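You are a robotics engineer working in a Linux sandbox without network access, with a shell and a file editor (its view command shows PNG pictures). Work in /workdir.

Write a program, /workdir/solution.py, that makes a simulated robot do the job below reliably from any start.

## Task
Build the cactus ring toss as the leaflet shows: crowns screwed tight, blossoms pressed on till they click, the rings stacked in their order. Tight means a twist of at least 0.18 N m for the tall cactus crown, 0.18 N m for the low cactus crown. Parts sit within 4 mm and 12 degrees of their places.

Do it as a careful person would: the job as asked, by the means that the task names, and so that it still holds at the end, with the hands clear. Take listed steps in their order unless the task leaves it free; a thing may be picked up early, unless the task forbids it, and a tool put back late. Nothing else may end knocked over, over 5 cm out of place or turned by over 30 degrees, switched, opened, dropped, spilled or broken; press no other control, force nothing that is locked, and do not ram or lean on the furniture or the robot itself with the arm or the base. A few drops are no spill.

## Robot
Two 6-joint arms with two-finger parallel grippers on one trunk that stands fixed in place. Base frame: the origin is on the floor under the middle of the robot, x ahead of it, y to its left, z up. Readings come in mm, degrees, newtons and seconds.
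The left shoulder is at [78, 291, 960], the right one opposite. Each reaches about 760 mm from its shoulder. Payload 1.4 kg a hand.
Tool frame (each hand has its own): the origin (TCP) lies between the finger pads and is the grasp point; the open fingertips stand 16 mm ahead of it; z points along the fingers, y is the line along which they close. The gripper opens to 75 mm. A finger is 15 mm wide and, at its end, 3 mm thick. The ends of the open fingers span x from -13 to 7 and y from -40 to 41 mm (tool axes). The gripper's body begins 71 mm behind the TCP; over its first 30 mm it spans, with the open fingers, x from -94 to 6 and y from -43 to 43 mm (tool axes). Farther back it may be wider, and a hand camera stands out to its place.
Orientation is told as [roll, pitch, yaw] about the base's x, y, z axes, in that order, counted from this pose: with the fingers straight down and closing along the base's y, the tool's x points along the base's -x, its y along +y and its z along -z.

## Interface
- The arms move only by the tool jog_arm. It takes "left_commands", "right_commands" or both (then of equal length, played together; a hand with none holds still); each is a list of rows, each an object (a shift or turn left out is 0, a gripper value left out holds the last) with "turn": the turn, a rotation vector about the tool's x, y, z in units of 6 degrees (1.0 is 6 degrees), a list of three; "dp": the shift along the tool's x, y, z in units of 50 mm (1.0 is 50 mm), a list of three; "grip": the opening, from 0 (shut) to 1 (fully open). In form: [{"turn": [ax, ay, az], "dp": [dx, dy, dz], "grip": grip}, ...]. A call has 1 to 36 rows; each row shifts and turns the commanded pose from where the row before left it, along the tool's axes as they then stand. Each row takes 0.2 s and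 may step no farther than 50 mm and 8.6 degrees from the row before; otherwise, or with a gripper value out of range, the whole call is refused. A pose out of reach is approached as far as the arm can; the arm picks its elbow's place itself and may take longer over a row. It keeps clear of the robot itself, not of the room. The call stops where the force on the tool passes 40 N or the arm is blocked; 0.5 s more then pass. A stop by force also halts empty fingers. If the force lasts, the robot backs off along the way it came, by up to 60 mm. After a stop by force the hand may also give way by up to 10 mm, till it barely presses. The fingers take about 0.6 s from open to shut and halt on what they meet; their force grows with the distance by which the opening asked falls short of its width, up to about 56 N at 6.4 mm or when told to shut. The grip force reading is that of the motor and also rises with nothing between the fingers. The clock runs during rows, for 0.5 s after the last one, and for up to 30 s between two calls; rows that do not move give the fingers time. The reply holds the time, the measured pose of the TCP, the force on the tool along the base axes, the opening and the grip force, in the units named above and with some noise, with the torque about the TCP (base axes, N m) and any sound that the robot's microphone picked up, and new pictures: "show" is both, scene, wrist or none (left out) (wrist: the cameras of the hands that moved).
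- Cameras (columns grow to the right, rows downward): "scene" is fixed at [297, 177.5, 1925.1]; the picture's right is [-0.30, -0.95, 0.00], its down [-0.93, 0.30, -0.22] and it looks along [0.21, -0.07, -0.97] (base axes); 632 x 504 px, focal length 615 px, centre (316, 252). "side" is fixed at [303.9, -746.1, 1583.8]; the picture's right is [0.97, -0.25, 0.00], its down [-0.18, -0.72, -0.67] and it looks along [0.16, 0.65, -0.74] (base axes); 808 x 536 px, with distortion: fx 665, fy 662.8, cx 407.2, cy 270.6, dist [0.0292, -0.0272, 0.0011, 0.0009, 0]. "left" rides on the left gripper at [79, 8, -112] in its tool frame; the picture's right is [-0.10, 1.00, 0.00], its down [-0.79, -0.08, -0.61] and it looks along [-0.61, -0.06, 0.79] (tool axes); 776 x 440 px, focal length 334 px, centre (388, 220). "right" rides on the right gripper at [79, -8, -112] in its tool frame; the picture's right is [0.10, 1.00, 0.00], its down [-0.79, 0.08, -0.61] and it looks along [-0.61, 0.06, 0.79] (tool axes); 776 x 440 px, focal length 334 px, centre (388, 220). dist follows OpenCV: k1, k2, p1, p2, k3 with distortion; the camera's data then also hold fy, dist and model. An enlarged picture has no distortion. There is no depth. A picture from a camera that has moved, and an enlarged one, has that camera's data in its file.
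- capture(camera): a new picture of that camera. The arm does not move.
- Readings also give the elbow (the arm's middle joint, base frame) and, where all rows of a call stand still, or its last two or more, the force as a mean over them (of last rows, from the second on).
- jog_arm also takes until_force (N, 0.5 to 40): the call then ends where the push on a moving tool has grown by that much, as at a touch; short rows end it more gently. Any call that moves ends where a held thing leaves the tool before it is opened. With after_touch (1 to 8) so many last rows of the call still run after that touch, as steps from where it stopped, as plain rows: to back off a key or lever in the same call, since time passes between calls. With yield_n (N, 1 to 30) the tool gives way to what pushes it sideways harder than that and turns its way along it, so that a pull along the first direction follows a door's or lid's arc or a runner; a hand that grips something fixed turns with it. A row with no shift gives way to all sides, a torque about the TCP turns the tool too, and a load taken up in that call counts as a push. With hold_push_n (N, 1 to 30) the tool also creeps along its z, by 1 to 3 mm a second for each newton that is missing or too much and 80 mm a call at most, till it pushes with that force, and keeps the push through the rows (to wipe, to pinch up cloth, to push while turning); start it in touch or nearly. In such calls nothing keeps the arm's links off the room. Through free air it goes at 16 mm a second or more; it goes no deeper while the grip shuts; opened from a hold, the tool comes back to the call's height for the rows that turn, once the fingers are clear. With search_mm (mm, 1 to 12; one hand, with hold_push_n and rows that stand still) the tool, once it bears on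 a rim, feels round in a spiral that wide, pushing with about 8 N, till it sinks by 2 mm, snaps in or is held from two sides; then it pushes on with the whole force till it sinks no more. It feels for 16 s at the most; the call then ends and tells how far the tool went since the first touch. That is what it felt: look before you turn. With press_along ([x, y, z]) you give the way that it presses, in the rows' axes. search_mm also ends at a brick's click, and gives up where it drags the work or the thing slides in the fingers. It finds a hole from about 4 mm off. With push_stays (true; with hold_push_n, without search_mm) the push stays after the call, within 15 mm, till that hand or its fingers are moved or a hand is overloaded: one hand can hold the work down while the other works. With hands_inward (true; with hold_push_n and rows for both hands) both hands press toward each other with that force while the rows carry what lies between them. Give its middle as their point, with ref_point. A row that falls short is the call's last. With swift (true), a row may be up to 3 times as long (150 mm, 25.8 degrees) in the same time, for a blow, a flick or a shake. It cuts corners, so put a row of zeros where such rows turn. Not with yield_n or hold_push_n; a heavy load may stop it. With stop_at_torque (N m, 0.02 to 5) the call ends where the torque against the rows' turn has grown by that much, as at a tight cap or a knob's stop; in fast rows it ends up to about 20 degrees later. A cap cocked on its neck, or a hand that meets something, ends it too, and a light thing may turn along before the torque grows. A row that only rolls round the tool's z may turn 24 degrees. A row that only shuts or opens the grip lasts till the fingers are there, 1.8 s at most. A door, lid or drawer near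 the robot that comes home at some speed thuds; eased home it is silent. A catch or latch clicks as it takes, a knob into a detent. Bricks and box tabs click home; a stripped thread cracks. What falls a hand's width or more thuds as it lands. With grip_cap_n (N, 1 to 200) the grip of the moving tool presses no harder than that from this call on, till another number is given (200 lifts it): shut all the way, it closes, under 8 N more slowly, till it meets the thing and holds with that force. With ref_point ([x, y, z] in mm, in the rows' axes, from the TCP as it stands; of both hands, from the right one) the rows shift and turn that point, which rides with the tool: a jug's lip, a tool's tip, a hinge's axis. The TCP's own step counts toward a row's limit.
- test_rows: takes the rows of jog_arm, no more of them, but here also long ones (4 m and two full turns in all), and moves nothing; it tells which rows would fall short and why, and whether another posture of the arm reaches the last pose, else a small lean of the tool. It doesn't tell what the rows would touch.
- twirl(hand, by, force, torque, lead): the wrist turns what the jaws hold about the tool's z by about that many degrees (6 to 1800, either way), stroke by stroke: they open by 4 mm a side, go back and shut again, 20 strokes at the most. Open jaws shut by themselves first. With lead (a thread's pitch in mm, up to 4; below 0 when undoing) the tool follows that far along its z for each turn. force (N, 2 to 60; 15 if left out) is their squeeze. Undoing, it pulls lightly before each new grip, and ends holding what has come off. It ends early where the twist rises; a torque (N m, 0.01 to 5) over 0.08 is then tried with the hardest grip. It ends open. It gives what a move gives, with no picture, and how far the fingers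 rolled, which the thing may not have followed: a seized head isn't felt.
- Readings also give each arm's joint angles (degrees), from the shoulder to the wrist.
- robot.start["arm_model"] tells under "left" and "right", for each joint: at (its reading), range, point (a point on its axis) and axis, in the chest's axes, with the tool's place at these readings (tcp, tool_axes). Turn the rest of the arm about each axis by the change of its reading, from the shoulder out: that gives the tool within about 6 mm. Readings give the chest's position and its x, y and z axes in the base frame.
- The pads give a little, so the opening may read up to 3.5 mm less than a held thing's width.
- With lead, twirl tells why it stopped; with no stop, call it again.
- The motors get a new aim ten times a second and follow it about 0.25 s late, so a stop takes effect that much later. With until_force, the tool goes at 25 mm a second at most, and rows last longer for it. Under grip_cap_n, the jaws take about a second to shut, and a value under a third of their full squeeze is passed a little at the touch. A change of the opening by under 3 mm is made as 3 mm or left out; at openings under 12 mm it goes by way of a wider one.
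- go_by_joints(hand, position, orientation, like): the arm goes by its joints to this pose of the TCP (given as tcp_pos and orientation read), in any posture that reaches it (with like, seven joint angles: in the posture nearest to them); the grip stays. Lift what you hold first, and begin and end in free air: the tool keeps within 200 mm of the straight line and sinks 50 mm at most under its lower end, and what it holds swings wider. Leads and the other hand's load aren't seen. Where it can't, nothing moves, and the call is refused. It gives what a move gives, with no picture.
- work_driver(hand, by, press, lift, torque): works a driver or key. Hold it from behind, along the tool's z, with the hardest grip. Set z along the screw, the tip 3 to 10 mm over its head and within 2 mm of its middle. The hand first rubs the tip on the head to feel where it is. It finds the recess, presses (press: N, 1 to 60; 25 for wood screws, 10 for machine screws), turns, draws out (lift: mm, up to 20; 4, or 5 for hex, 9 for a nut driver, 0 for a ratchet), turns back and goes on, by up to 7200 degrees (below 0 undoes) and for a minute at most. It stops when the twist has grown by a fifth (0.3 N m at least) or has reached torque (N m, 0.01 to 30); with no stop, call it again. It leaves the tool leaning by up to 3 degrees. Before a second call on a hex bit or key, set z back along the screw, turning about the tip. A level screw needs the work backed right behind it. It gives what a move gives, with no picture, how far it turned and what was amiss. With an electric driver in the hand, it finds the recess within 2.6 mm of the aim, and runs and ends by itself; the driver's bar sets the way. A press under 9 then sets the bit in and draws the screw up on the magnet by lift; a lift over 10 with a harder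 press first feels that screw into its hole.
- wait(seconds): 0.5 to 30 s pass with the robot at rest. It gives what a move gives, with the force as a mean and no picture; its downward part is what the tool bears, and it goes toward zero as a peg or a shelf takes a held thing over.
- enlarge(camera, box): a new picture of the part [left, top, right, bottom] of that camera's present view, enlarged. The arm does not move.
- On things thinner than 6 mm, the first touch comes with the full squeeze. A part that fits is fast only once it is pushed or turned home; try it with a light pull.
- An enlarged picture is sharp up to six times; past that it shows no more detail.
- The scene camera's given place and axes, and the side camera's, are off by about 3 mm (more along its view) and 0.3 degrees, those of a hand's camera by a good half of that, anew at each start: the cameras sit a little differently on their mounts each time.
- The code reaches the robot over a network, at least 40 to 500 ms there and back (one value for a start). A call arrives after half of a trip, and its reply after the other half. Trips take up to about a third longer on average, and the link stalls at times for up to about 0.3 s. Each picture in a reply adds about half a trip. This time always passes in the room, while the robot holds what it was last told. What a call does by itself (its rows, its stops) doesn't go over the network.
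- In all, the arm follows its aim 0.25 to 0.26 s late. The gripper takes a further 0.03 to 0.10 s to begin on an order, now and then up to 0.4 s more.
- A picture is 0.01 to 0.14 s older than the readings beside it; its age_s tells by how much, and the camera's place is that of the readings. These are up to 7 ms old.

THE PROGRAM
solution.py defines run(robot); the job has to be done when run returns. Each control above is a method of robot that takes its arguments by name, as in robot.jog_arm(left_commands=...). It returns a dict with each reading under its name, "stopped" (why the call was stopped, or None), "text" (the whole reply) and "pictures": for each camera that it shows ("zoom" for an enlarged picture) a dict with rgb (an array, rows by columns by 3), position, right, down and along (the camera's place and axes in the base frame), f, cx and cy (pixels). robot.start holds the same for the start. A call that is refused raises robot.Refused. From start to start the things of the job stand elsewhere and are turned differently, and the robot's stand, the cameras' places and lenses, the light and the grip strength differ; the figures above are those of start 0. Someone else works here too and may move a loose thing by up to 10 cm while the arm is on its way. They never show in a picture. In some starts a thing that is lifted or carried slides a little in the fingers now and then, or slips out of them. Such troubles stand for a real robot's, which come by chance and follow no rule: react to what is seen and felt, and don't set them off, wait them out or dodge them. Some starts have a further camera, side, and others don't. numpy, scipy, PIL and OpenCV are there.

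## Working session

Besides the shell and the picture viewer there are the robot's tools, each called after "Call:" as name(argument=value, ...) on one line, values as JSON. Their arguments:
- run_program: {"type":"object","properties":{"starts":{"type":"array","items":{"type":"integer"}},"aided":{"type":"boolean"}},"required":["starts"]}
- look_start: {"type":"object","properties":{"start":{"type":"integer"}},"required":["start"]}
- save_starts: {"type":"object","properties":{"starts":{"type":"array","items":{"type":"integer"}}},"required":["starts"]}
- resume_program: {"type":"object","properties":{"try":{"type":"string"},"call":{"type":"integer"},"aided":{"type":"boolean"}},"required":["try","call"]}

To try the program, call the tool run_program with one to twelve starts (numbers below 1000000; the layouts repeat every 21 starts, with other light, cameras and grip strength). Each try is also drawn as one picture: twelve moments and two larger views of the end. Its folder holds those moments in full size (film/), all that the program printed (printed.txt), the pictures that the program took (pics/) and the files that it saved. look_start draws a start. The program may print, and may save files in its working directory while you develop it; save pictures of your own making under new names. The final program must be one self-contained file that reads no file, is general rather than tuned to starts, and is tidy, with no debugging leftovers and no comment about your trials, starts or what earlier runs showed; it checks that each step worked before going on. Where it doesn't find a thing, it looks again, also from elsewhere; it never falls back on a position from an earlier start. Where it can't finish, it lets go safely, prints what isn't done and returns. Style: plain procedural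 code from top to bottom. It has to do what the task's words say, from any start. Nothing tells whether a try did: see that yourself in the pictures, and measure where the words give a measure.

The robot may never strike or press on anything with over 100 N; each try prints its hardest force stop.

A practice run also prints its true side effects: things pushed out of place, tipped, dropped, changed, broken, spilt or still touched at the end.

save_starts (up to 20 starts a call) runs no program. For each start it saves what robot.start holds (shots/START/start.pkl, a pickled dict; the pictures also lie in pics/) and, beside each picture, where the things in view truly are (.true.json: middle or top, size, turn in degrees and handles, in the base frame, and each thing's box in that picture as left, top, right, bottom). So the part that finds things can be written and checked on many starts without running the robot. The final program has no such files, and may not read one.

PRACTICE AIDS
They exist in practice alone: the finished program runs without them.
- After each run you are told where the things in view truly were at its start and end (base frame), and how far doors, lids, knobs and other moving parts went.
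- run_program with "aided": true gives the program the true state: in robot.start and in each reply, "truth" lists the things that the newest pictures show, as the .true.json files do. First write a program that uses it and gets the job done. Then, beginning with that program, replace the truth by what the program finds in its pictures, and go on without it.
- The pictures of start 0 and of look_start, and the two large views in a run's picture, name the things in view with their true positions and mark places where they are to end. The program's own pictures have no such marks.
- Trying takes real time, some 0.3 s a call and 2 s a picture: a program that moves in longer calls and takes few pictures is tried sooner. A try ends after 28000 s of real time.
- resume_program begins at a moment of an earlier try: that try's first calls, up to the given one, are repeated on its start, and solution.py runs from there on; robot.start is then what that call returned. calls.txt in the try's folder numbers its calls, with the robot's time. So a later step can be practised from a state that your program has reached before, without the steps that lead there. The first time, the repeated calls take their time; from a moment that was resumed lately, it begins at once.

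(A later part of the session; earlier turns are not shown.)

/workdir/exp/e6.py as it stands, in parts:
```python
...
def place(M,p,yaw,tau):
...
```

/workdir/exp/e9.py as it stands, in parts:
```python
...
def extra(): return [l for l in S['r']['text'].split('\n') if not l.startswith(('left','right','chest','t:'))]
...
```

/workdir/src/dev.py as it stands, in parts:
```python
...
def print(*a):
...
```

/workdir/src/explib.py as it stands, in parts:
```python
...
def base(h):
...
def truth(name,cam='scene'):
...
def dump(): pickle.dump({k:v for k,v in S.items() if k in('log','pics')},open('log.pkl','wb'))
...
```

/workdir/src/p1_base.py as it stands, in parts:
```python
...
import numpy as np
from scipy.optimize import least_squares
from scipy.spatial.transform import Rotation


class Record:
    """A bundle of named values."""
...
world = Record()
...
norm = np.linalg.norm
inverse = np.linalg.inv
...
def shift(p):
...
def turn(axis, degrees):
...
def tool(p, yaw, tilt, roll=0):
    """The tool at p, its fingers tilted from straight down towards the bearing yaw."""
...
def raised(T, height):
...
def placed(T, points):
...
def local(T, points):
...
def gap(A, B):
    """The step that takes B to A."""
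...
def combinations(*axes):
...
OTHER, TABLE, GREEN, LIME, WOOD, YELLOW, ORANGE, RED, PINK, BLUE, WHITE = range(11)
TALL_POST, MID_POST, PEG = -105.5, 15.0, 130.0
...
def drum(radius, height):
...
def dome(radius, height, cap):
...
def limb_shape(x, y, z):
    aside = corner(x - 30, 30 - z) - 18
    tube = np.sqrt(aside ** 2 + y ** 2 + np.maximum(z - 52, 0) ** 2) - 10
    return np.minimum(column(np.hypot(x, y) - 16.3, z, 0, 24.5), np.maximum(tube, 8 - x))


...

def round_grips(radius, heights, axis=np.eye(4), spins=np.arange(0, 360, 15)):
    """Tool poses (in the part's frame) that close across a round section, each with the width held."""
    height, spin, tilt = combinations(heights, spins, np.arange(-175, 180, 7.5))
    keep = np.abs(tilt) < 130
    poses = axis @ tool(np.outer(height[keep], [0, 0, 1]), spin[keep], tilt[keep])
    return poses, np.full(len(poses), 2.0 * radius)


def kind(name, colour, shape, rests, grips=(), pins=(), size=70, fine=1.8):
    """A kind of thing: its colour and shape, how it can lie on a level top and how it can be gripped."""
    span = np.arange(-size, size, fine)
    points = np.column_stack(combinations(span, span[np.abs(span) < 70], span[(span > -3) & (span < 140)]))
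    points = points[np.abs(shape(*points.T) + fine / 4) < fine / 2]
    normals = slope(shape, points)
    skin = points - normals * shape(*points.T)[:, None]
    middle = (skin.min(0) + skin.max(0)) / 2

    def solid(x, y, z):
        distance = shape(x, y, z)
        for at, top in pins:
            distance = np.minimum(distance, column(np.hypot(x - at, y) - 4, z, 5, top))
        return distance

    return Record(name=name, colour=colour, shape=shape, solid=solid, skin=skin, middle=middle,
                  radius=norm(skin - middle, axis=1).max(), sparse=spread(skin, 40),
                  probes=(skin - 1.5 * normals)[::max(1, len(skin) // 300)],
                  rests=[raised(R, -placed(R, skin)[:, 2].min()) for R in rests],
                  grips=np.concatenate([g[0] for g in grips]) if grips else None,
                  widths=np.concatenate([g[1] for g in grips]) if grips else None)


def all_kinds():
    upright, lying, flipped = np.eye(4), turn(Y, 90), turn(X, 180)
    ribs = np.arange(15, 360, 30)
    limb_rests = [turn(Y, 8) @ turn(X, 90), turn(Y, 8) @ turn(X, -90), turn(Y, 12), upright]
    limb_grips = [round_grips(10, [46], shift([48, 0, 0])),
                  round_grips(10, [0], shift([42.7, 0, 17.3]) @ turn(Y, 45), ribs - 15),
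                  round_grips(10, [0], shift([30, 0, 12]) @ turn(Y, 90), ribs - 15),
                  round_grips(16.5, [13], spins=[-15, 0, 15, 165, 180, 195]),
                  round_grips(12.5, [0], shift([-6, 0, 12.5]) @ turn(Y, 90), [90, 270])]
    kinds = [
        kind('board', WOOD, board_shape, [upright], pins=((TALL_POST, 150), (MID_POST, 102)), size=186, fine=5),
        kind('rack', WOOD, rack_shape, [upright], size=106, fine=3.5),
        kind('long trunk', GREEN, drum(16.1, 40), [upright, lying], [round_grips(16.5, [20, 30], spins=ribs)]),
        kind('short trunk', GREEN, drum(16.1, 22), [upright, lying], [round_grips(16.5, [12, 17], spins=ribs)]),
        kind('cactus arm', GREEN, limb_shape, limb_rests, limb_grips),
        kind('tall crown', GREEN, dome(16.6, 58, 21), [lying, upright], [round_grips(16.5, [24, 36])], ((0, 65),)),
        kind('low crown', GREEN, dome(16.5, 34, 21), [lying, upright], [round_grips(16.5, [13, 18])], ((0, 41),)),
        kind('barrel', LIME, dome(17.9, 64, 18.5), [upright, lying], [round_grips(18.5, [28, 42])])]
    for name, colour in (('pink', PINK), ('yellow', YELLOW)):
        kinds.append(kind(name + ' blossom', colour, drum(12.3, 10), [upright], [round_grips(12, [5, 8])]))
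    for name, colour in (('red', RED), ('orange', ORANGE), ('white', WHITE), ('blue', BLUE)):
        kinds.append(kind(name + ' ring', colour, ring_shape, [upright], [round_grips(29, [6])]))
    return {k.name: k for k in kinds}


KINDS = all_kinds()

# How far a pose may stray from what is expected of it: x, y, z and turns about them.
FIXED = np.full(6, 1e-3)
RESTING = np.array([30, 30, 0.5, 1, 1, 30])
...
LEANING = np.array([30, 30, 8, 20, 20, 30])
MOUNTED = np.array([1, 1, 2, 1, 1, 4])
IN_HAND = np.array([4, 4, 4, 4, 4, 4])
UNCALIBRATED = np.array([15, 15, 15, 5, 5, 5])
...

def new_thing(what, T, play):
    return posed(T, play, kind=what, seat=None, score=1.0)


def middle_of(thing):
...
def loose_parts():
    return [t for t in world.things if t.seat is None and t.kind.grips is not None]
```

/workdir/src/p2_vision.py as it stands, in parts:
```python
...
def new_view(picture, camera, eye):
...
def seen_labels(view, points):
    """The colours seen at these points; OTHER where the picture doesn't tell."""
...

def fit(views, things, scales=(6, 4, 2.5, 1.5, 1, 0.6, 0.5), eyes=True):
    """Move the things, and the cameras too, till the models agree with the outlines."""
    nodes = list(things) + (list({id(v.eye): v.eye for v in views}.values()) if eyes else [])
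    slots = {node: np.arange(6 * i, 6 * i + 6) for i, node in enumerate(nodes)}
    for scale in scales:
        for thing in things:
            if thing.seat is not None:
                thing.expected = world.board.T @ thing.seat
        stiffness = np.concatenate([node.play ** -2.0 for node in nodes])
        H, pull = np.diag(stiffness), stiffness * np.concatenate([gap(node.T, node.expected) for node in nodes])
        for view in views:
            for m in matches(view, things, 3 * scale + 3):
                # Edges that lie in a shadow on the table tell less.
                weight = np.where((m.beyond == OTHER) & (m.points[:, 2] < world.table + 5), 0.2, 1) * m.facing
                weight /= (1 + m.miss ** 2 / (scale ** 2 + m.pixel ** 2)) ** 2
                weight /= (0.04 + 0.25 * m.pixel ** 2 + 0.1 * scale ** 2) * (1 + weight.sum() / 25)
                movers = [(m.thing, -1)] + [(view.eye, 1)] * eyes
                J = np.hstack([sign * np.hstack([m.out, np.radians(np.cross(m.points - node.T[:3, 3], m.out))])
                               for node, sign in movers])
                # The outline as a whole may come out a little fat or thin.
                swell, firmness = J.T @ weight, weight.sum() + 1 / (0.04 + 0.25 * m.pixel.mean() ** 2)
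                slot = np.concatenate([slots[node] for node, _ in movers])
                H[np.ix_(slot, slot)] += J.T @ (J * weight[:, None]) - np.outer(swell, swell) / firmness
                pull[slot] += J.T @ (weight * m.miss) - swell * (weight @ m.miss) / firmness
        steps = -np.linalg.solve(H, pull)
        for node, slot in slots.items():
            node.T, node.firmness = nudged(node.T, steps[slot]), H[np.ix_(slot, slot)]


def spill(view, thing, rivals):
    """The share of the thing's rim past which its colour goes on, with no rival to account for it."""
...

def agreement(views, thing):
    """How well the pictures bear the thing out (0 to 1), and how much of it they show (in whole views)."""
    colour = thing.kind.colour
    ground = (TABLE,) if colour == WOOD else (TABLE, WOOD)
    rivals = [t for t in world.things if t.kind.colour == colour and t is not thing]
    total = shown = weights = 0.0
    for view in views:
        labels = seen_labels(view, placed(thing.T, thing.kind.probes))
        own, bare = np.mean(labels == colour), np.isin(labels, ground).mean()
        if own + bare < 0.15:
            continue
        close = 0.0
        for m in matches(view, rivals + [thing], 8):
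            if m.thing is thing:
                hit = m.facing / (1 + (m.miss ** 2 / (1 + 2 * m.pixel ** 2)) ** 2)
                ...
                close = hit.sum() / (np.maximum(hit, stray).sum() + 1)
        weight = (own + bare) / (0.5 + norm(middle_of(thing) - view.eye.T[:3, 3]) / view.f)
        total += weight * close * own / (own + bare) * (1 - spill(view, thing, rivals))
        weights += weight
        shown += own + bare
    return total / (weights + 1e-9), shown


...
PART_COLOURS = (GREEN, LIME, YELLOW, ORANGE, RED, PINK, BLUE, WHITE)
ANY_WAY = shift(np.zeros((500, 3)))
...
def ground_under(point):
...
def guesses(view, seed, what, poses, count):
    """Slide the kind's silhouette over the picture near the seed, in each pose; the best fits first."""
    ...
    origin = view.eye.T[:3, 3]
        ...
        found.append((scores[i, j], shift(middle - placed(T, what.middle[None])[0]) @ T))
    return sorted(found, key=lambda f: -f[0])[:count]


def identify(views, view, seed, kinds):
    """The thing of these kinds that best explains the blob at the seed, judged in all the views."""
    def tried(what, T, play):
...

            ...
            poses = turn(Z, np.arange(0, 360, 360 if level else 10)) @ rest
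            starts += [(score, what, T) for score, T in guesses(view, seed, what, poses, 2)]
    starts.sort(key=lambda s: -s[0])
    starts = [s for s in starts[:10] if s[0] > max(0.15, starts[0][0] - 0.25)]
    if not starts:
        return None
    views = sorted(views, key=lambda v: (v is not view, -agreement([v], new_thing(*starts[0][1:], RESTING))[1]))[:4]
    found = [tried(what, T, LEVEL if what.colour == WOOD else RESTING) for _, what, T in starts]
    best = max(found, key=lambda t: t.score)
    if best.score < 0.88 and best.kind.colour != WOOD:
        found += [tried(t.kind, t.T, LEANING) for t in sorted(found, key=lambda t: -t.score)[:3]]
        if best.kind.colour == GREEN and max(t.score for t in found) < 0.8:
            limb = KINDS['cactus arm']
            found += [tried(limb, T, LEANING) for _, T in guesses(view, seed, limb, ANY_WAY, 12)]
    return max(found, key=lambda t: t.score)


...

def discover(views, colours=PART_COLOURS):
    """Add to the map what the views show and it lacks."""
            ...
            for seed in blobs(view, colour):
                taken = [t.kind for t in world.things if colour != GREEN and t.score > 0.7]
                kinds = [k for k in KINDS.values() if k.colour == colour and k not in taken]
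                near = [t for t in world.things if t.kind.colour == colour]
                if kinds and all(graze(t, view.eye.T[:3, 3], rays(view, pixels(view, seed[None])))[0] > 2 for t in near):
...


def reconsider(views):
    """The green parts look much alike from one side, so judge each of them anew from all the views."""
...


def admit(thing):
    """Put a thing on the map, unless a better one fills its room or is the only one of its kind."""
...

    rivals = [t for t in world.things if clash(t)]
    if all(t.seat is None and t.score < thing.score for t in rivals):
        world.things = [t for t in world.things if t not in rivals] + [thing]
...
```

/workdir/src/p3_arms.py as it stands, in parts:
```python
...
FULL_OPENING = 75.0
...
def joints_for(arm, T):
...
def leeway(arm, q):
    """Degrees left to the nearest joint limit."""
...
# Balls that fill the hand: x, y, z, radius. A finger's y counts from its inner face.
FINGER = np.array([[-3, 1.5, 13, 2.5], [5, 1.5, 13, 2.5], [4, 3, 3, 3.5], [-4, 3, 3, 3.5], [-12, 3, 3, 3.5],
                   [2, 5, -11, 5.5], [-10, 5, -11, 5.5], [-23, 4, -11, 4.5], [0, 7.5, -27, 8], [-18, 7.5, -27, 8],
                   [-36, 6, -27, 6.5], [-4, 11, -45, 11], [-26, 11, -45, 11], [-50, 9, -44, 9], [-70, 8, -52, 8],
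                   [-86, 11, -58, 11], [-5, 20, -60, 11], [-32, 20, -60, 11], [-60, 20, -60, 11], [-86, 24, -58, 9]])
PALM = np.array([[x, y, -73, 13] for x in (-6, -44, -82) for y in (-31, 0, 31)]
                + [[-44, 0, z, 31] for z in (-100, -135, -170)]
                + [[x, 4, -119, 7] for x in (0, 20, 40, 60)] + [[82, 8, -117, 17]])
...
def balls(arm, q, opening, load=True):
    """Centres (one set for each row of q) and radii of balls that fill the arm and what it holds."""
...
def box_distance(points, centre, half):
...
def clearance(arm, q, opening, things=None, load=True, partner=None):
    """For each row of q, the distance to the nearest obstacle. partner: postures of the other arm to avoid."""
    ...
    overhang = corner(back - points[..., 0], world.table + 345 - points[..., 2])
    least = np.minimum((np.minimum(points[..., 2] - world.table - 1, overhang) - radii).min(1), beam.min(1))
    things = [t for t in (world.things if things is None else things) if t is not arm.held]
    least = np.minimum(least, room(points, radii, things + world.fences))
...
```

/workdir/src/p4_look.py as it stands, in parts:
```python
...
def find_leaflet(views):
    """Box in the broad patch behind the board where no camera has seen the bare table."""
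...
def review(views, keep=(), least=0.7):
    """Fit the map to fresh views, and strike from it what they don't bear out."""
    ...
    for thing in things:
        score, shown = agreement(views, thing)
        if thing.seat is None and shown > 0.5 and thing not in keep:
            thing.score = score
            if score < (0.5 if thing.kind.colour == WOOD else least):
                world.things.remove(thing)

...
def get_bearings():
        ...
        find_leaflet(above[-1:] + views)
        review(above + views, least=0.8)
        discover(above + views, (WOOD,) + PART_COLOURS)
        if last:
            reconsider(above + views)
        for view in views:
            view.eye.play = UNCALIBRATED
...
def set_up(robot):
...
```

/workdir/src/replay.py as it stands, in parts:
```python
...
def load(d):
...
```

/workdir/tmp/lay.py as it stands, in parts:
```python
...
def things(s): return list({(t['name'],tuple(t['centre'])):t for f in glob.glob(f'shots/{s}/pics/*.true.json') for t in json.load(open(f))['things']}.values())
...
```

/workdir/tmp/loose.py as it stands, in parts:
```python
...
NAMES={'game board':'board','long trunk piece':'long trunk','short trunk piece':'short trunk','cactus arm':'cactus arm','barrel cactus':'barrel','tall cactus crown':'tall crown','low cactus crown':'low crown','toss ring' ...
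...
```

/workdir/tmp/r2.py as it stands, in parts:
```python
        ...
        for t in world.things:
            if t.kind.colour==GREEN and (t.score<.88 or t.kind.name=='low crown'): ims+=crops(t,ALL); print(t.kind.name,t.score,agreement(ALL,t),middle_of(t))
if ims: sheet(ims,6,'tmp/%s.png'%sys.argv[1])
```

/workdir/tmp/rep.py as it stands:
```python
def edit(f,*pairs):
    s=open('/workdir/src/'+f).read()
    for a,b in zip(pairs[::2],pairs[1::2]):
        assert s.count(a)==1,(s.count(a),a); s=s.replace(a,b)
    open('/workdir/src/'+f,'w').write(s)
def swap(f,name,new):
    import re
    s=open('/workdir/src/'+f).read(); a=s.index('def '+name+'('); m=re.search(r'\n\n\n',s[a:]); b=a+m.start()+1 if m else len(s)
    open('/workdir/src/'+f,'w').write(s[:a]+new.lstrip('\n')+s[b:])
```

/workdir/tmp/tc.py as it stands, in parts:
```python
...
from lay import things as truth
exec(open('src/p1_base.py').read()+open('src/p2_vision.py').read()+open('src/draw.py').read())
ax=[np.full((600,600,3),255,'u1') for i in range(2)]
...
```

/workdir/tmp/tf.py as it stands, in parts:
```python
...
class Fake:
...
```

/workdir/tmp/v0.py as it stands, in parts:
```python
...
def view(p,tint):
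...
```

View /workdir/tmp/a.png

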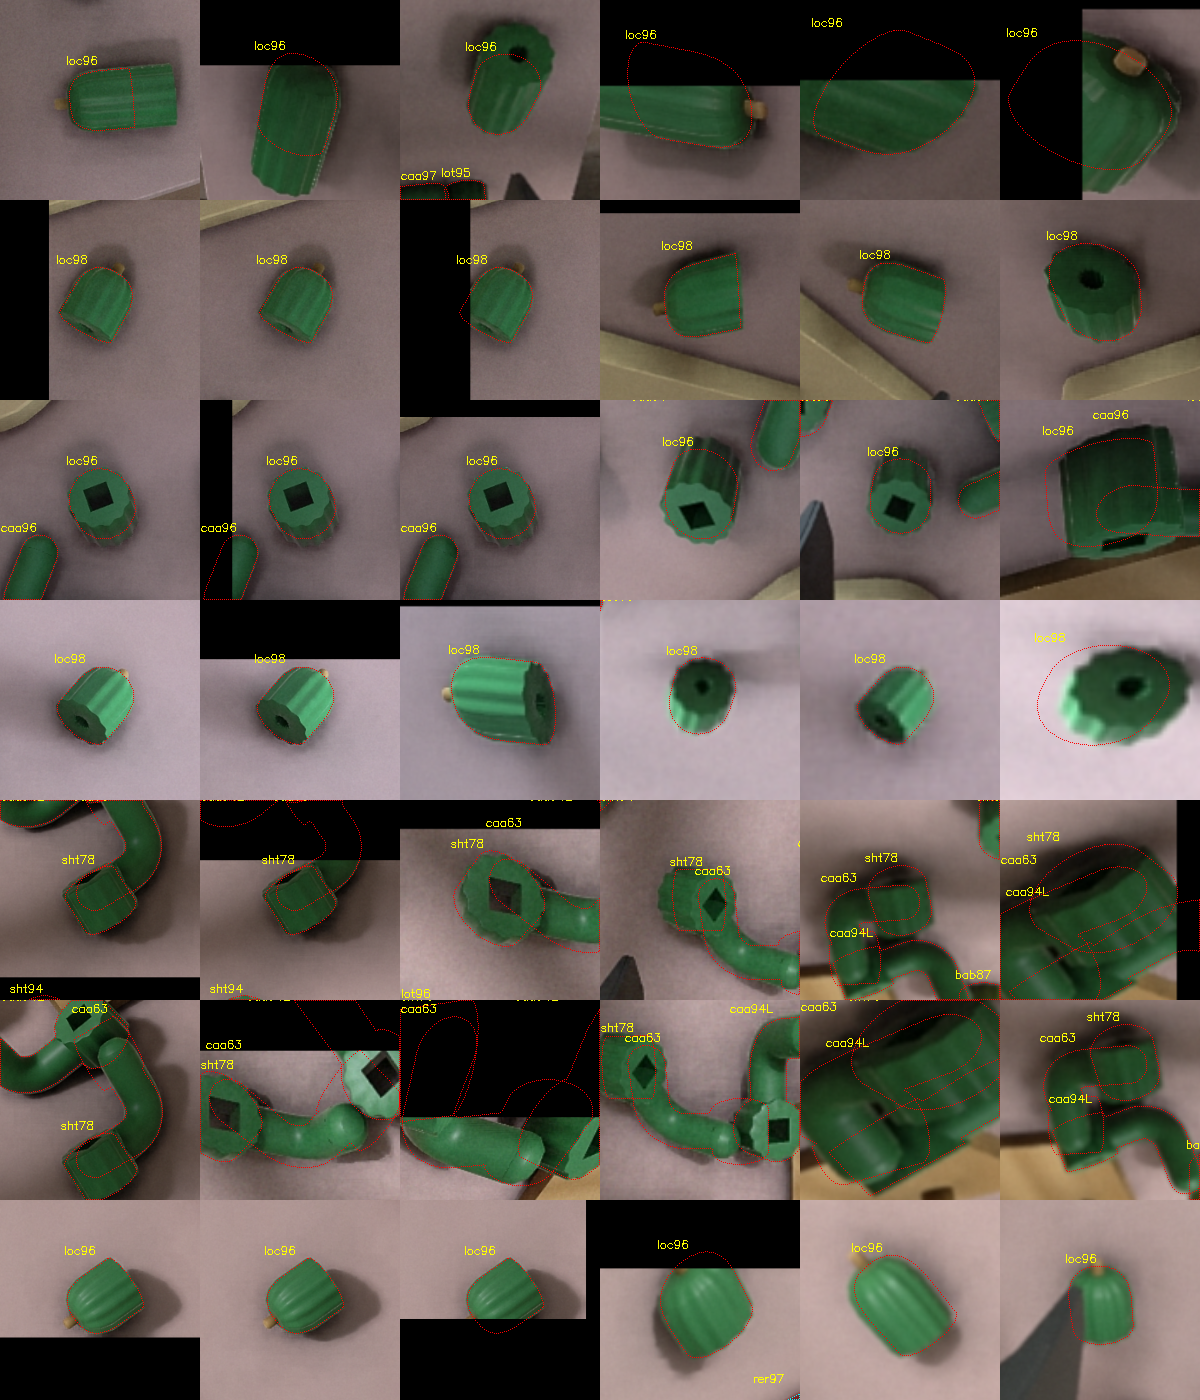

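```bash
cd /workdir; cat > tmp/e.py <<'E'
exec(open('tmp/rep.py').read())
edit('p2_vision.py',
'''def agreement(views''','''def cover(view, thing):
    """The shares of the thing's place in the picture that show its colour, and that show bare ground."""
    labels = seen_labels(view, placed(thing.T, thing.kind.probes))
    own = labels == thing.kind.colour
    return own.mean(), np.mean(~own & ((labels == TABLE) | (labels == WOOD)))


def sharpness(view, thing):
    return 1 / (0.5 + norm(middle_of(thing) - view.eye.T[:3, 3]) / view.f)


def best_views(views, thing):
    """The four views that show the thing best, each from another place."""
    ranked = sorted(views, key=lambda v: sum(cover(v, thing)) ** 3 * sharpness(v, thing))
    last = {v.eye: v for v in ranked}
    return [v for v in ranked[::-1] if last[v.eye] is v][:4]


def agreement(views''',
'''        labels = seen_labels(view, placed(thing.T, thing.kind.probes))
        own, bare = np.mean(labels == colour), np.isin(labels, ground).mean()
''','''        own, bare = cover(view, thing)
''',
'''(own + bare) / (0.5 + norm(middle_of(thing) - view.eye.T[:3, 3]) / view.f)''','''(own + bare) ** 2 * sharpness(view, thing)''',
'''    views = sorted(views, key=lambda v: (v is not view, -agreement([v], new_thing(*starts[0][1:], RESTING))[1]))[:4]
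''','''    views = best_views(views, new_thing(*starts[0][1:], RESTING))
''',
'''    best = max(found, key=lambda t: t.score)
    if best.score < 0.88 and best.kind.colour != WOOD:
        found += [tried(t.kind, t.T, LEANING) for t in sorted(found, key=lambda t: -t.score)[:3]]
        if best.kind.colour == GREEN and max(t.score for t in found) < 0.8:
            limb = KINDS['cactus arm']
            found += [tried(limb, T, LEANING) for _, T in guesses(view, seed, limb, ANY_WAY, 12)]
    return max(found, key=lambda t: t.score)
''','''    best, limb = max(found, key=merit), KINDS['cactus arm']
    if best.score < 0.88 and best.kind.colour != WOOD:
        found += [tried(t.kind, t.T, LEANING) for t in sorted(found, key=merit)[-3:]]
        if limb in kinds and max(t.score for t in found) < 0.85:
            found += [tried(limb, T, LEANING) for _, T in guesses(view, seed, limb, ANY_WAY, 12)]
    return max(found, key=merit)
''',
'''            starts += [(score, what, T) for score, T in guesses(view, seed, what, poses, 2)]
''','''            starts += [(score + what.radius / 300, what, T) for score, T in guesses(view, seed, what, poses, 2)]
''',
'''def identify(views''','''def merit(thing):
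    """A small model can hide inside a big thing's outline, so size counts too."""
    return thing.score + thing.kind.radius / 300


def identify(views''',
'''                taken = [t.kind for t in world.things if colour != GREEN and t.score > 0.7]
                kinds = [k for k in KINDS.values() if k.colour == colour and k not in taken]
''','''                kinds = lacking(colour, 0.9 if colour == GREEN else 0.7)
''',
'''def discover(views''','''def lacking(colour, sure):
    """The kinds of this colour of which the map holds too few for sure."""
    found = [t.kind for t in world.things if t.score > sure or t.seat is not None]
    return [k for k in KINDS.values() if k.colour == colour and found.count(k) < NUMBERS.get(k.name, 1)]


def discover(views''',
'''t.seat is None and t.score < thing.score for''','''t.seat is None and merit(t) < merit(thing) for''')
s=open('src/p2_vision.py').read(); a=s.index('def reconsider'); b=s.index('def admit'); open('src/p2_vision.py','w').write(s[:a]+s[b:])
edit('p1_base.py','KINDS = all_kinds()\n',"KINDS = all_kinds()\nNUMBERS = {'long trunk': 2, 'cactus arm': 3}\n")
edit('p4_look.py','''        review(above + views, least=0.8)
        discover(above + views, (WOOD,) + PART_COLOURS)
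        if last:
            reconsider(above + views)
''','''        review(above + views, least=0.85 if last else 0.75)
        discover(above + views, (WOOD,) + PART_COLOURS)
''','''        score, shown = agreement(views, thing)
        if thing.seat is None and shown > 0.5 and thing not in keep:
            thing.score = score
            if score < (0.5 if thing.kind.colour == WOOD else least):
''','''        score, shown = agreement(best_views(views, thing), thing)
        if thing.seat is None and shown > 0.5 and thing not in keep:
            thing.score = score
            if score < (least if thing.kind.colour == GREEN else 0.5):
''')
E
python tmp/e.py; sed -i "s/ or t.kind.name=='low crown'//" tmp/r2.py; (python tmp/r2.py a 0 3 4 5 > tmp/o1.txt 2>&1 & python tmp/r2.py b 6 14 15 16 17 > tmp/o2.txt 2>&1; wait); cat tmp/o1.txt tmp/o2.txt | sed 's/np.float64//g' | awk '/^  /{printf "%s ",$NF;next}{print}'
```

```text
0 off [14.6 -0.  -0.2] scale 1.0060 rot 0.03 yaw -0.0 n 15 dups 0 rack 1 [] MISS [] low []
47s 47s 3 off [-1.1 -3.1 11.5] scale 1.0059 rot -0.03 yaw 0.5 n 15 dups 0 rack 1 [] MISS [] low [('white ring', (0.8))]
41s 41s 4 off [13.4  1.3  3.9] scale 1.0072 rot 0.04 yaw 0.2 n 15 dups 0 rack 1 [] MISS [] low [('pink blossom', (0.81))]
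30s 30s 5 off [10.6 -4.6  4.3] scale 1.0059 rot 0.19 yaw 0.3 n 15 dups 0 rack 1 [] MISS [] low []
44s 44s 6 off [ 0.9 -3.7 -0.9] scale 1.0054 rot -0.40 yaw -0.3 n 15 dups 0 rack 1 [] MISS [] low [('rack', (0.85))]
47s 47s 14 off [12.7 -3.2  4.7] scale 1.0050 rot -0.03 yaw 0.3 n 15 dups 0 rack 1 [] MISS [] low []
31s 31s 15 off [ 5.2 -4.2 -2.9] scale 1.0045 rot 0.07 yaw 0.1 n 15 dups 0 rack 1 [] MISS [] low [('rack', (0.85)), ('pink blossom', (0.84)), ('low crown', (0.63))]
44s 44s low crown 0.6324640008915867 ((0.7078562240266636), (8.18732782369146)) [ 459.3 -234.2  736.8]
16 off [ 5.9 -5.4  3.5] scale 1.0041 rot -0.05 yaw 0.1 n 15 dups 0 rack 1 [] MISS [] low []
44s 44s 17 off [9.7 1.6 4.3] scale 1.0049 rot -0.04 yaw -0.4 n 15 dups 0 rack 1 [] MISS [] low []
29s 29s 
```

View /workdir/tmp/b.png

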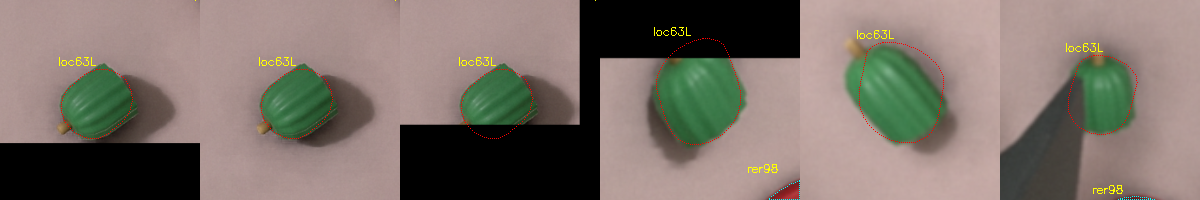

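```bash
cd /workdir; cat > tmp/e.py <<'E'
exec(open('tmp/rep.py').read())
edit('p2_vision.py',
'''    return sorted(found, key=lambda f: -f[0])[:count]
''','''    best = []
    for score, T in sorted(found, key=lambda f: -f[0]):
        if len(best) < count and all(norm(gap(T, U)[3:]) > 25 for _, U in best):
            best.append((score, T))
    return best
''','guesses(view, seed, what, poses, 2)]','guesses(view, seed, what, poses, 4)]','starts[:10] if','starts[:12] if',
'''        total += weight * close * own / (own + bare) * (1 - spill(view, thing, rivals))
''','''        if thing.kind.name.endswith('crown'):
            pin = placed(thing.T, np.array([[0, 0, thing.kind.height + 3]]))
            close *= 1 - 0.15 * (seen_labels(view, pin)[0] == TABLE)
        total += weight * close * own / (own + bare) * (1 - spill(view, thing, rivals))
''',
'''        for thing in things:
            if thing.seat is not None:
                thing.expected = world.board.T @ thing.seat
        stiffness = np.concatenate([node.play ** -2.0 for node in nodes])
        H, pull = np.diag(stiffness), stiffness * np.concatenate([gap(node.T, node.expected) for node in nodes])
''','''        ties = np.eye(6 * len(nodes))
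        for thing in (t for t in things if t.carrier):
            thing.expected = thing.carrier.T @ thing.seat
            if thing.carrier in slots:
                lever = np.radians(np.cross(np.eye(3), thing.T[:3, 3] - thing.carrier.T[:3, 3])).T
                ties[np.ix_(slots[thing], slots[thing.carrier])] = -np.eye(6) - np.pad(lever, ((0, 3), (3, 0)))
        springs = ties.T * np.concatenate([node.play ** -2.0 for node in nodes])
        H, pull = springs @ ties, springs @ np.concatenate([gap(node.T, node.expected) for node in nodes])
''',
'eyes=True):\n    """Move the things, and the cameras too, till the models agree with the outlines."""',
'eyes=True, focus=None):\n    """Move the things, and the cameras too, till the models agree with the outlines, above all near the focus."""',
'''                weight /= (0.04 + 0.25 * m.pixel ** 2 + 0.1 * scale ** 2) * (1 + weight.sum() / 25)
''','''                if focus is not None:
                    weight /= 1 + (norm(m.points - focus, axis=1) / 60) ** 2
                weight /= (0.04 + 0.25 * m.pixel ** 2 + 0.1 * scale ** 2) * (1 + weight.sum() / 25)
''',
't.score > sure or t.seat is not None','t.score > sure or t.carrier','t.seat is None and merit(t)','not t.carrier and merit(t)')
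edit('p4_look.py','thing.seat is None and shown','not thing.carrier and shown')
edit('p1_base.py','kind=what, seat=None,','kind=what, carrier=None, seat=None,','if t.seat is None and t.kind.grips','if not t.carrier and t.kind.grips',
'''def new_thing(what, T, play):
''','''def new_thing(what, T, play):
    """A thing on the map. Where the board or a hand carries it, seat is its pose on that carrier."""
''',
'MOUNTED = np.array([1, 1, 2, 1, 1, 4])\nIN_HAND = np.array([4, 4, 4, 4, 4, 4])','MOUNTED = np.array([0.5, 0.5, 1, 0.7, 0.7, 2])\nIN_HAND = np.array([3, 3, 3, 2.5, 2.5, 2.5])',
'skin=skin, middle=middle,\n','skin=skin, middle=middle, height=skin[:, 2].max(),\n',
'''                  grips=np.concatenate([g[0] for g in grips]) if grips else None,
                  widths=np.concatenate([g[1] for g in grips]) if grips else None)
''','''                  grips=grips[0], widths=grips[1], drawbacks=grips[2])
''',
'''    def solid(x, y, z):''','''    grips = [np.concatenate(values) for values in zip(*grips)] or [None] * 3

    def solid(x, y, z):''')
swap('p1_base.py','round_grips','''
def round_grips(radius, holds, axis=np.eye(4), spins=np.arange(0, 360, 15)):
    """Tool poses (in the part's frame) that close across a round section, with the width held and a drawback.

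    Each hold gives the height on the axis, how far ahead of the TCP the pads touch there, and its drawback.
    """
    hold, spin, tilt = combinations(range(len(holds)), spins, np.arange(-126, 127, 6))
    height, ahead, drawback = np.array(holds)[hold].T
    poses = axis @ tool(np.outer(height, [0, 0, 1]), spin, tilt) @ shift(np.outer(ahead, [-0.15, 0, -1]))
    return poses, np.full(len(poses), 2.0 * radius), drawback
''')
swap('p1_base.py','all_kinds','''
def all_kinds():
    upright, lying = np.eye(4), turn(Y, 90)
    ribs, around = np.arange(15, 360, 30), np.arange(0, 360, 15)
    limb_rests = [turn(Y, 8) @ turn(X, 90), turn(Y, 8) @ turn(X, -90), turn(Y, 12), upright]
    limb_grips = [round_grips(10, [(44, 3, 0.4), (44, 9, 1)], shift([48, 0, 0])),
                  round_grips(10, [(0, 3, 0.4), (0, 9, 1)], shift([42.7, 0, 17.3]) @ turn(Y, 45), around),
                  round_grips(10, [(0, 3, 0.2), (0, 9, 0.8)], shift([29, 0, 12]) @ turn(Y, 90), around),
                  round_grips(16.5, [(13, 4, 0), (13, 9, 0.6)], spins=[-15, 15, 165, 195]),
                  round_grips(13, [(0, 4, 2), (0, 9, 2)], shift([-5, 0, 13]) @ turn(Y, 90), [0, 180])]
    kinds = [
        kind('board', WOOD, board_shape, [upright], pins=((TALL_POST, 150), (MID_POST, 102)), size=186, fine=5),
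        kind('rack', WOOD, rack_shape, [upright], size=106, fine=3.5),
        kind('long trunk', GREEN, drum(16.1, 40), [upright, lying],
             [round_grips(16.5, [(20, 4, 0.1), (29, 3, 0)], spins=ribs)]),
        kind('short trunk', GREEN, drum(16.1, 22), [upright, lying],
             [round_grips(16.5, [(14, 4, 0), (13, 9, 0.5)], spins=ribs)]),
        kind('cactus arm', GREEN, limb_shape, limb_rests, limb_grips),
        kind('tall crown', GREEN, dome(16.6, 58, 21), [lying, upright],
             [round_grips(16.5, [(22, 4, 0), (34, 4, 0.2)])], [(0, 65)]),
        kind('low crown', GREEN, dome(16.5, 34, 21), [lying, upright],
             [round_grips(16.5, [(14, 4, 0), (14, 9, 0.5)])], [(0, 41)]),
        kind('barrel', LIME, dome(17.9, 64, 18.5), [upright, lying], [round_grips(18.5, [(28, 3, 0), (42, 3, 0.1)])])]
    for name, colour in (('pink', PINK), ('yellow', YELLOW)):
        kinds.append(kind(name + ' blossom', colour, drum(12.3, 10), [upright], [round_grips(12, [(9.5, 9, 0)])]))
    for name, colour in (('red', RED), ('orange', ORANGE), ('white', WHITE), ('blue', BLUE)):
        kinds.append(kind(name + ' ring', colour, ring_shape, [upright], [round_grips(29, [(9.5, 9, 0)])]))
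    return {k.name: k for k in kinds}
''')
edit('p1_base.py','import least_squares\n','import least_squares\nfrom scipy.sparse import csr_matrix\nfrom scipy.sparse.csgraph import dijkstra\n','z, 0, 24.5)','z, 0, 25.3)')
edit('p3_arms.py','[[-3, 1.5, 13, 2.5], [5, 1.5, 13, 2.5],','[[-3, 1.5, 13, 1.5], [5, 1.5, 13, 1.5],',
'''    least = np.minimum((np.minimum(points[..., 2] - world.table - 1, overhang) - radii).min(1), beam.min(1))
''','''    table = (points[..., 2] - world.table - 1 - radii) * np.where(radii < 4, 3, 1)
    least = np.minimum(np.minimum(table, overhang - radii).min(1), beam.min(1))
''')
E
python tmp/e.py
cat > src/p5_plan.py <<'E'
# ---------------------------------------------------------------- planning grasps

REGRASP = 1.5  # what each taking or leaving of a part counts for, beside its strain
HOVER = 18  # height over a post's top at which a part arrives


def gape(widths):
    return np.minimum(widths + 16, FULL_OPENING)


def backed(T, share=1.0):
    """The tool drawn back and up from a grasp, to where its camera looks at the part."""
    return raised(T @ shift([0, 0, -30 * share]), 35 * share)


def strain(arm, poses):
    """How awkward these tool poses are for the arm; infinite where it can't take them."""
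    q = joints_for(arm, poses)
    margin = leeway(arm, q)
    return np.where(margin > 1, 5 / np.maximum(margin, 1) + (q[..., 4] / 70) ** 2 + (q[..., 5] / 130) ** 2, np.inf)


def free_spots(part):
    """A few places on the table, among the things, with room to set this part down."""
    x, y = combinations(np.arange(200, 800, 20.0), np.arange(-500, 500, 20.0))
    points = np.column_stack([x, y, np.full(len(x), world.table + 8)])
    points = points[[cv2.pointPolygonTest(world.field, (a, b), True) > 10 for a, b in points[:, :2]]]
    others = [t for t in world.things + world.fences if t is not part]
    space = np.min([t.kind.solid(*local(t.T, points).T) for t in others], axis=0) - part.kind.radius
    reach = np.array([norm((points - arm.base[:3, 3])[:, :2], axis=1) for arm in world.arms])
    worth = np.minimum(space, 50) - 0.2 * np.abs(reach.min(0) - 440) - 0.1 * np.maximum(reach.max(0) - 600, 0)
    spots = []
    for point in points[space > 8][np.argsort(-worth[space > 8])]:
        if len(spots) < 7 and all(norm(point - spot) > 80 for spot in spots):
            spots.append(point)
    return np.array(spots).reshape(-1, 3) - [0, 0, 8]


def stages(part):
    """Poses in which the part can be set down for a new grasp, one group for each way it can lie."""
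    spots, groups = free_spots(part), []
    spot, yaw = combinations(range(len(spots)), np.arange(0, 360, 24))
    for rest in part.kind.rests[:3]:
        centred = shift(-placed(rest, part.kind.middle[None])[0] * [1, 1, 0]) @ rest
        groups.append(Record(poses=shift(spots[spot]) @ turn(Z, yaw) @ centred, rise=50, cost=0, goal=False))
    return groups if len(spots) else []


def grasp_options(what, groups):
    """Every arm, place and grip that the joints allow, and how awkward each is."""
    options, first = [], 0
    for group in groups:
        tools = group.poses[0] @ what.grips
        lowest = np.minimum(placed(tools, PALM[-1:, :3])[:, 0, 2] - PALM[-1, 3], placed(tools, FINGER[:2, :3])[..., 2].min(1))
        grips = np.flatnonzero((tools[:, 2, 2] < (0.1 if group.goal else -0.3)) & (lowest > world.table + 3))
        costs = REGRASP + group.cost + what.drawbacks / 2 + (0.5 if group.goal else 5) * tools[:, 2, 1] ** 2
        for hand, arm in enumerate(world.arms):
            total = costs[grips] + strain(arm, group.poses[:, None] @ what.grips[grips])
            place, grip = np.nonzero(total < np.inf)
            options.append((np.full(len(place), hand), first + place, grips[grip], total[place, grip]))
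        first += len(group.poses)
    return [np.concatenate(values) for values in zip(*options)]


def crowding(arm, part, places, grips, rises, spare):
    """How tight it is to take or leave the part at these places; infinite where the hand doesn't fit."""
    tools, widths = places @ part.kind.grips[grips], part.kind.widths[grips]
    poses = [backed(tools, share) for share in (0, 0.2, 0.5, 1)] + [raised(tools, rises * s) for s in (0.3, 0.65, 1)]
    openings = np.concatenate([np.minimum(widths + spare, FULL_OPENING)] * 4 + [widths] * 3)
    q = joints_for(arm, np.concatenate(poses))
    least = clearance(arm, q, openings, [t for t in world.things if t is not part], load=False)
    least = np.where(leeway(arm, q) > 1, least, 0).reshape(7, -1).min(0)
    points, radii = balls(arm, q[:4 * len(tools)], openings[:4 * len(tools)], load=False)
    own = part.kind.solid(*np.moveaxis(placed(np.tile(inverse(places), (4, 1, 1)), points), -1, 0)) - radii
    least = np.minimum(least, own.min(1).reshape(4, -1).min(0) + 1)
    return np.where(least > 3, np.maximum(10 - least, 0) / 4, np.inf)


def cheapest_way(part, groups):
    """The first move of the cheapest chain of grasps from the first group's place to a goal, or None.

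    Places and grasps are the nodes of a graph. Its edges are tried for room only as they come into question.
    """
    places = np.concatenate([g.poses for g in groups])
    rises, goals = (np.concatenate([[getattr(g, name)] * len(g.poses) for g in groups]) for name in ('rise', 'goal'))
    hand, place, grip, cost = grasp_options(part.kind, groups)
    grasp = len(places) + 2 * grip + hand
    size, tried = len(places) + 2 * len(part.kind.grips), np.zeros(len(cost), bool)
    for _ in range(80):
        live = cost < np.inf
        graph = csr_matrix((cost[live], (place[live], grasp[live])), shape=(size, size))
        since = dijkstra(graph, False, 0)
        until, onward, _ = dijkstra(graph, False, np.flatnonzero(goals), True, min_only=True)
        if until[0] == np.inf:
            return None
        through = cost + np.minimum(since[place] + until[grasp], since[grasp] + until[place])
        chain = [0]
        while onward[chain[-1]] >= 0:
            chain.append(onward[chain[-1]])
        used = np.isin(place, chain) & np.isin(grasp, chain)
        if tried[used].all():
            index, which = divmod(chain[1] - len(places), 2)
            return Record(cost=until[0], arm=world.arms[which], part=part, grip=part.kind.grips[index],
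                          width=part.kind.widths[index], to=places[chain[2]], final=goals[chain[2]])
        batch = np.argsort(np.where(tried, np.inf, through - used))[:100]
        for which, arm in enumerate(world.arms):
            edges = batch[(hand[batch] == which) & ~tried[batch]]
            if len(edges):
                at = place[edges]
                cost[edges] += crowding(arm, part, places[at], grip[edges], rises[at], np.where(goals[at], 10, 16))
        tried[batch] = True
    return None


def goal_groups(step):
    """Where a step's part may be let go: in any turn that fits, at its seat or somewhat above it."""
    seats = world.board.T @ shift([step.post, 0, step.height]) @ turn(Z, step.turns)
    return [Record(poses=raised(seats, drop), rise=step.entry + HOVER - step.height - drop, cost=drop / 20, goal=True)
            for drop in step.drops]


def plan(step, parts):
    """The next move towards getting one of these parts to the step's seat, or None."""
    def best(extra):
        ways = [cheapest_way(part, [Record(poses=part.T[None], rise=50, cost=0, goal=False)] + goal_groups(step)
                             + extra(part)) for part in parts]
        return min((way for way in ways if way), key=lambda way: way.cost, default=None)

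    direct = best(lambda part: [])
    return direct if direct and direct.cost < 9 else best(stages) or direct


def leaflet_steps():
    """The leaflet's order. Heights count from the board's foot: the part's seat, and the top that it must pass."""
    def step(name, post, height, entry, turns=np.arange(0, 360, 15), drops=(0,)):
        return Record(kind=KINDS[name], post=post, height=height, entry=entry, turns=np.array(turns), drops=drops)

    quarters = [0, 90, 180, 270]
    return [step('long trunk', TALL_POST, 24, 150, quarters, (1, 12, 25, 45)),
            step('long trunk', MID_POST, 24, 102, quarters, (1, 12, 25)),
            step('cactus arm', TALL_POST, 64, 150, [180], (1, 12, 25, 45)),
            step('cactus arm', MID_POST, 64, 102, [0], (1, 8)),
            step('short trunk', TALL_POST, 90, 150, quarters, (1, 12, 25)),
            step('cactus arm', TALL_POST, 112, 150, [0], (1, 8)),
            step('tall crown', TALL_POST, 138, 150, drops=(3.5,)),
            step('low crown', MID_POST, 90, 102, drops=(3.5,)),
            step('pink blossom', TALL_POST, 196, 203),
            step('yellow blossom', MID_POST, 124, 131),
            step('barrel', PEG, 24, 45)] + [
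        step(name + ' ring', PEG, 24 + 11 * i, 88, drops=(2, 9, 18))
        for i, name in enumerate(('red', 'orange', 'white', 'blue'))]


E
cat > tmp/mkw.py <<'E'
# worlds for offline planning: truth for upright things, vision for the rest
exec(open('tmp/loose.py').read())
W={}
for s in range(int(sys.argv[1]),20,2):
    st=pickle.load(open(f'shots/{s}/start.pkl','rb')); set_up(Fake(st)); v=new_view(st['pictures']['scene'],'scene',world.scene_eye)
    tr=[u for u in truth(s) if u['name'] in NAMES]; rng=np.random.default_rng(s); out=[]; rings=['red','orange','white','blue']; bl=['pink','yellow']
    for u in tr:
        n=NAMES[u['name']]
        if n in('cactus arm','tall crown','low crown'): continue
        n=rings.pop()+' ring' if n=='ring' else bl.pop()+' blossom' if n=='blossom' else n
        world.things.append(new_thing(KINDS[n],shift([*u['centre'][:2],720])@turn(Z,u['yaw']),FIXED))
        if n=='board': world.board=world.things[-1]
    world.scene_eye.play=UNCALIBRATED; fit([v],[t for t in world.things if t.kind.colour in (WOOD,GREEN,LIME)],(8,6,4,3,2,1,1))
    discover([v],[WOOD])
    for u in tr:
        n=NAMES[u['name']]
        if n in('cactus arm','tall crown','low crown'):
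            c=np.array(u['centre'],float); t=identify([v],v,c,[KINDS[n]])
            if not t or t.score<.6 or norm(middle_of(t)-c)>14:
                R=turn(Z,rng.uniform(0,360))@KINDS[n].rests[rng.integers(2) if 'arm' in n else 0]; t=new_thing(KINDS[n],shift([*(c-placed(R,KINDS[n].middle[None])[0])[:2],ground_under(c)])@R,RESTING); t.score=0
            world.things.append(t)
    b=world.board.T[:3,3]; world.tints={}; find_leaflet([v]); f=world.fences[0]
    W[s]=([(t.kind.name,t.T) for t in world.things],f.T,f.kind.radius-150)
    print(s,len(world.things),[t.kind.name for t in world.things if t.score==0],(f.T[:3,3]-b)[:2],f.kind.radius-150)
pickle.dump(W,open('tmp/W%s.pkl'%sys.argv[1],'wb'))
E
(python tmp/mkw.py 0 > tmp/o1.txt 2>&1 & python tmp/mkw.py 1 > tmp/o2.txt 2>&1; wait); cat tmp/o1.txt tmp/o2.txt
```

```text
0 17 [] [118.3 -16. ] 218.0
2 17 [] [127.1 -58. ] 156.0
4 17 [] [114. -16.] 218.0
6 17 ['cactus arm'] [102.6   8. ] 218.0
8 17 [] [126.7 -34. ] 216.0
10 17 ['cactus arm'] [ 70. 244.] 74.0
12 17 ['cactus arm'] [126.2  16. ] 154.0
14 16 ['cactus arm'] [138.  26.] 80.0
16 16 [] [107.9 -18. ] 212.0
18 17 ['cactus arm', 'cactus arm'] [85.  0.] 220.0
1 16 ['cactus arm'] [119.6 -68. ] 218.0
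3 17 ['cactus arm', 'cactus arm'] [ 126. -272.] 46.0
5 17 [] [ 112.5 -134. ] 216.0
7 16 [] [146. -36.] 218.0
9 16 ['cactus arm'] [141.6 -64. ] 218.0
11 16 ['tall crown'] [124.2 -70. ] 216.0
13 17 ['cactus arm'] [ 111.3 -138. ] 216.0
15 16 ['cactus arm', 'cactus arm'] [122. -74.] 220.0
17 17 [] [ 97.6 -38. ] 216.0
19 17 [] [121.1 -50. ] 216.0
```

```bash
cd /workdir; cat > tmp/pl.py <<'E'
exec(open('tmp/loose.py').read())
W={**pickle.load(open('tmp/W0.pkl','rb')),**pickle.load(open('tmp/W1.pkl','rb'))}
def setw(s):
    st=pickle.load(open(f'shots/{s}/start.pkl','rb')); set_up(Fake(st)); T,F,half=W[s]
    world.things=[new_thing(KINDS[n],P,RESTING) for n,P in T]; world.board=[t for t in world.things if t.kind.name=='board'][0]; world.back=world.board.T[:2,3]+[70,0]
    if half<200: F=shift(world.board.T[:3,3]+[115,0,0]); half=218
    world.fences=[new_thing(Record(solid=lambda a,b,c:box_distance(np.stack([a - 0.15 * c, b, c], -1), [110, 0, 150], [114, half, 150]),middle=np.array([110,0,150]),radius=half+150),F,FIXED)]
    world.field=cv2.convexHull(np.vstack([placed(t.T,t.kind.sparse)[:,:2] for t in world.things]).astype('f4'))
def desc(w):
    T=w.to@w.grip; return '%s%.0f'%(w.arm.name[0],np.degrees(np.arccos(-T[2,2])))
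if __name__=='__main__':
  for s in map(int,sys.argv[1:]):
    setw(s); out=[]; t0=time.time()
    for k,step in enumerate(leaflet_steps()):
        parts=[t for t in loose_parts() if t.kind is step.kind]; o=''
        for _ in range(4):
            w=plan(step,parts)
            if w is None:
                g=goal_groups(step); ng=len(grasp_options(step.kind,g)[0]); part=parts[0]
                d=min(norm((middle_of(part)-a.base[:3,3])[:2]) for a in world.arms)
                o+='NO(%s,%.0f)'%('goal' if ng==0 else 'pick',d); break
            part=w.part; o+=desc(w)
            if w.final: o+='/%.0f'%w.cost+('v%.0f'%(w.to[2,3]-720-step.height) if w.to[2,3]-720-step.height>4 else ''); break
            o+='>'; part.T=w.to; parts=[part]
        part.T=world.board.T@shift([step.post,0,step.height])@turn(Z,step.turns[0]); part.carrier=world.board; out.append(o)
    print(s,'%.0f'%world.board.T[0,3],' '.join(out[:2]),'|A',' '.join(out[2:6]),'|C',' '.join(out[6:8]),'|B',' '.join(out[8:10]),'|',' '.join(out[10:]),'%.0fs'%(time.time()-t0),flush=True)
E
(timeout 560 python tmp/pl.py 0 1 2 3 4 5 6 7 8 9 > tmp/o1.txt 2>&1 & timeout 560 python tmp/pl.py 10 11 12 13 14 15 16 17 18 19 > tmp/o2.txt 2>&1; wait); cat tmp/o1.txt tmp/o2.txt
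```

```text
0 676 r54/5 l54/5 |A NO(pick,755) l2>l90/8 r48/5 NO(pick,734) |C l72/6 r90/6 |B NO(pick,365) r0>l48/6 | l54/4 r48>l48/6v9 r30>l48/6 l48/6 r0>l48/6 41s
1 555 r54/5 l30/5 |A l19>r54/5 l8>l90/8 l30/5 NO(pick,641) |C l66/5 l78/5 |B l30/6 l30/6 | r36/4 r48/6v9 r36/6 r30/6 r30/6 61s
2 609 r54/5 r42/5 |A l36/5 NO(pick,639) l48/5 NO(pick,486) |C l48/5 r6>l78/5 |B l42/6 r48/6 | r54/4 r48/6v9 r48/6 r30/6 r30/6 49s
3 613 l48/5v12 l36/5 |A l90/8 NO(pick,606) l48/5 NO(pick,665) |C r78/5 l78/5 |B l48/6 l48/6 | r54/4 r48/6v9 r30/6 r30/6 r24/6 40s
4 685 l54/5 l48/5 |A l8>l90/9v25 l90/8 l48/5 NO(pick,726) |C l90/6 r24>l78/5 |B l48/6 l48/6 | r54/4 r48/6v9 r48/6 r48/6 r48/7 37s
5 605 l54/5 r48/5 |A l90/8 l37>r36/5 r48/5 NO(pick,725) |C r18>l78/5 r66/6 |B l48/6 r30/6 | r54/4 r36/6v9 r48/6 r30/6 r30/6 33s
6 582 l54/5 r42/5 |A l24/8v45 NO(pick,302) l30/5 NO(pick,731) |C l78/5 r24>l78/5 |B l48/6 l30/6 | r54/4 r48/6v9 r36/6 r30/6 r30/6 41s
7 521 l48/5v12 l36/4 |A l36/5 NO(pick,218) l48/5 NO(pick,580) |C r90/6 l15>l60/5 |B l30/6 l30/6 | r30/4 r0/5 r48/6 r0/5 r24/5 52s
8 678 l54/6v12 l42>r48/5 |A l54/6 NO(pick,477) r54/7 NO(pick,647) |C r78/6 l84/6 |B NO(pick,493) r48/6 | r54/4 NO(pick,709) r48/6 r48/6 r48/6 28s
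9 607 l54/5 r48/5 |A l2>l90/8 NO(pick,689) l48/6 l90/7 |C r78/5 l60/5 |B l48/6 r48/6 | r48/4 r36/6v9 r48/6 r30/6 r24/5 78s
10 533 r54/5 r12>l36/4 |A l3>r48/5 l90/8 r48/5 NO(pick,562) |C l48/7 r18>l66/5 |B l30/5 r30/6 | l48/5 r6/6 r36/6 r6/5 r30/5 72s
11 532 l54/5 r42/4 |A l2>r90/7 NO(pick,278) l30/6 NO(pick,730) |C r72/5 r24>l66/5 |B l30/6 r36/6 | r42/4 r0/5 r30/6 r30/6 l36/6 84s
12 513 l54/5 r30/5 |A l31>r48/5 l19>l90/8 l30/5 NO(pick,667) |C l60/6 r66/5 |B l30/6 l30/5 | r42/4 r36/6v9 r12/5 r6/5 r30/6 78s
13 566 r54/5 l30/5 |A l8>r90/9v45 NO(pick,507) r48/5 NO(pick,665) |C l78/5 r90/7 |B l30/6 l48/6 | r54/4 r48/6v9 r48/6 r36/6 r36/6 86s
14 489 l54/5 l42/5 |A NO(pick,224) l90/8 l24/5 NO(pick,238) |C r78/5 r66/5 |B r30/6 r30/5 | NO(pick,650) r0/5 r12/5 r0/5 r36/6 88s
15 555 r54/5 NO(pick,684) |A l2>r90/7 l8>l90/8 r48/5 l90/8 |C r66/6 r48/7 |B l48/6 l30/6 | r54/5 r36/6v9 r0/6 r30/6 r30/5 88s
```

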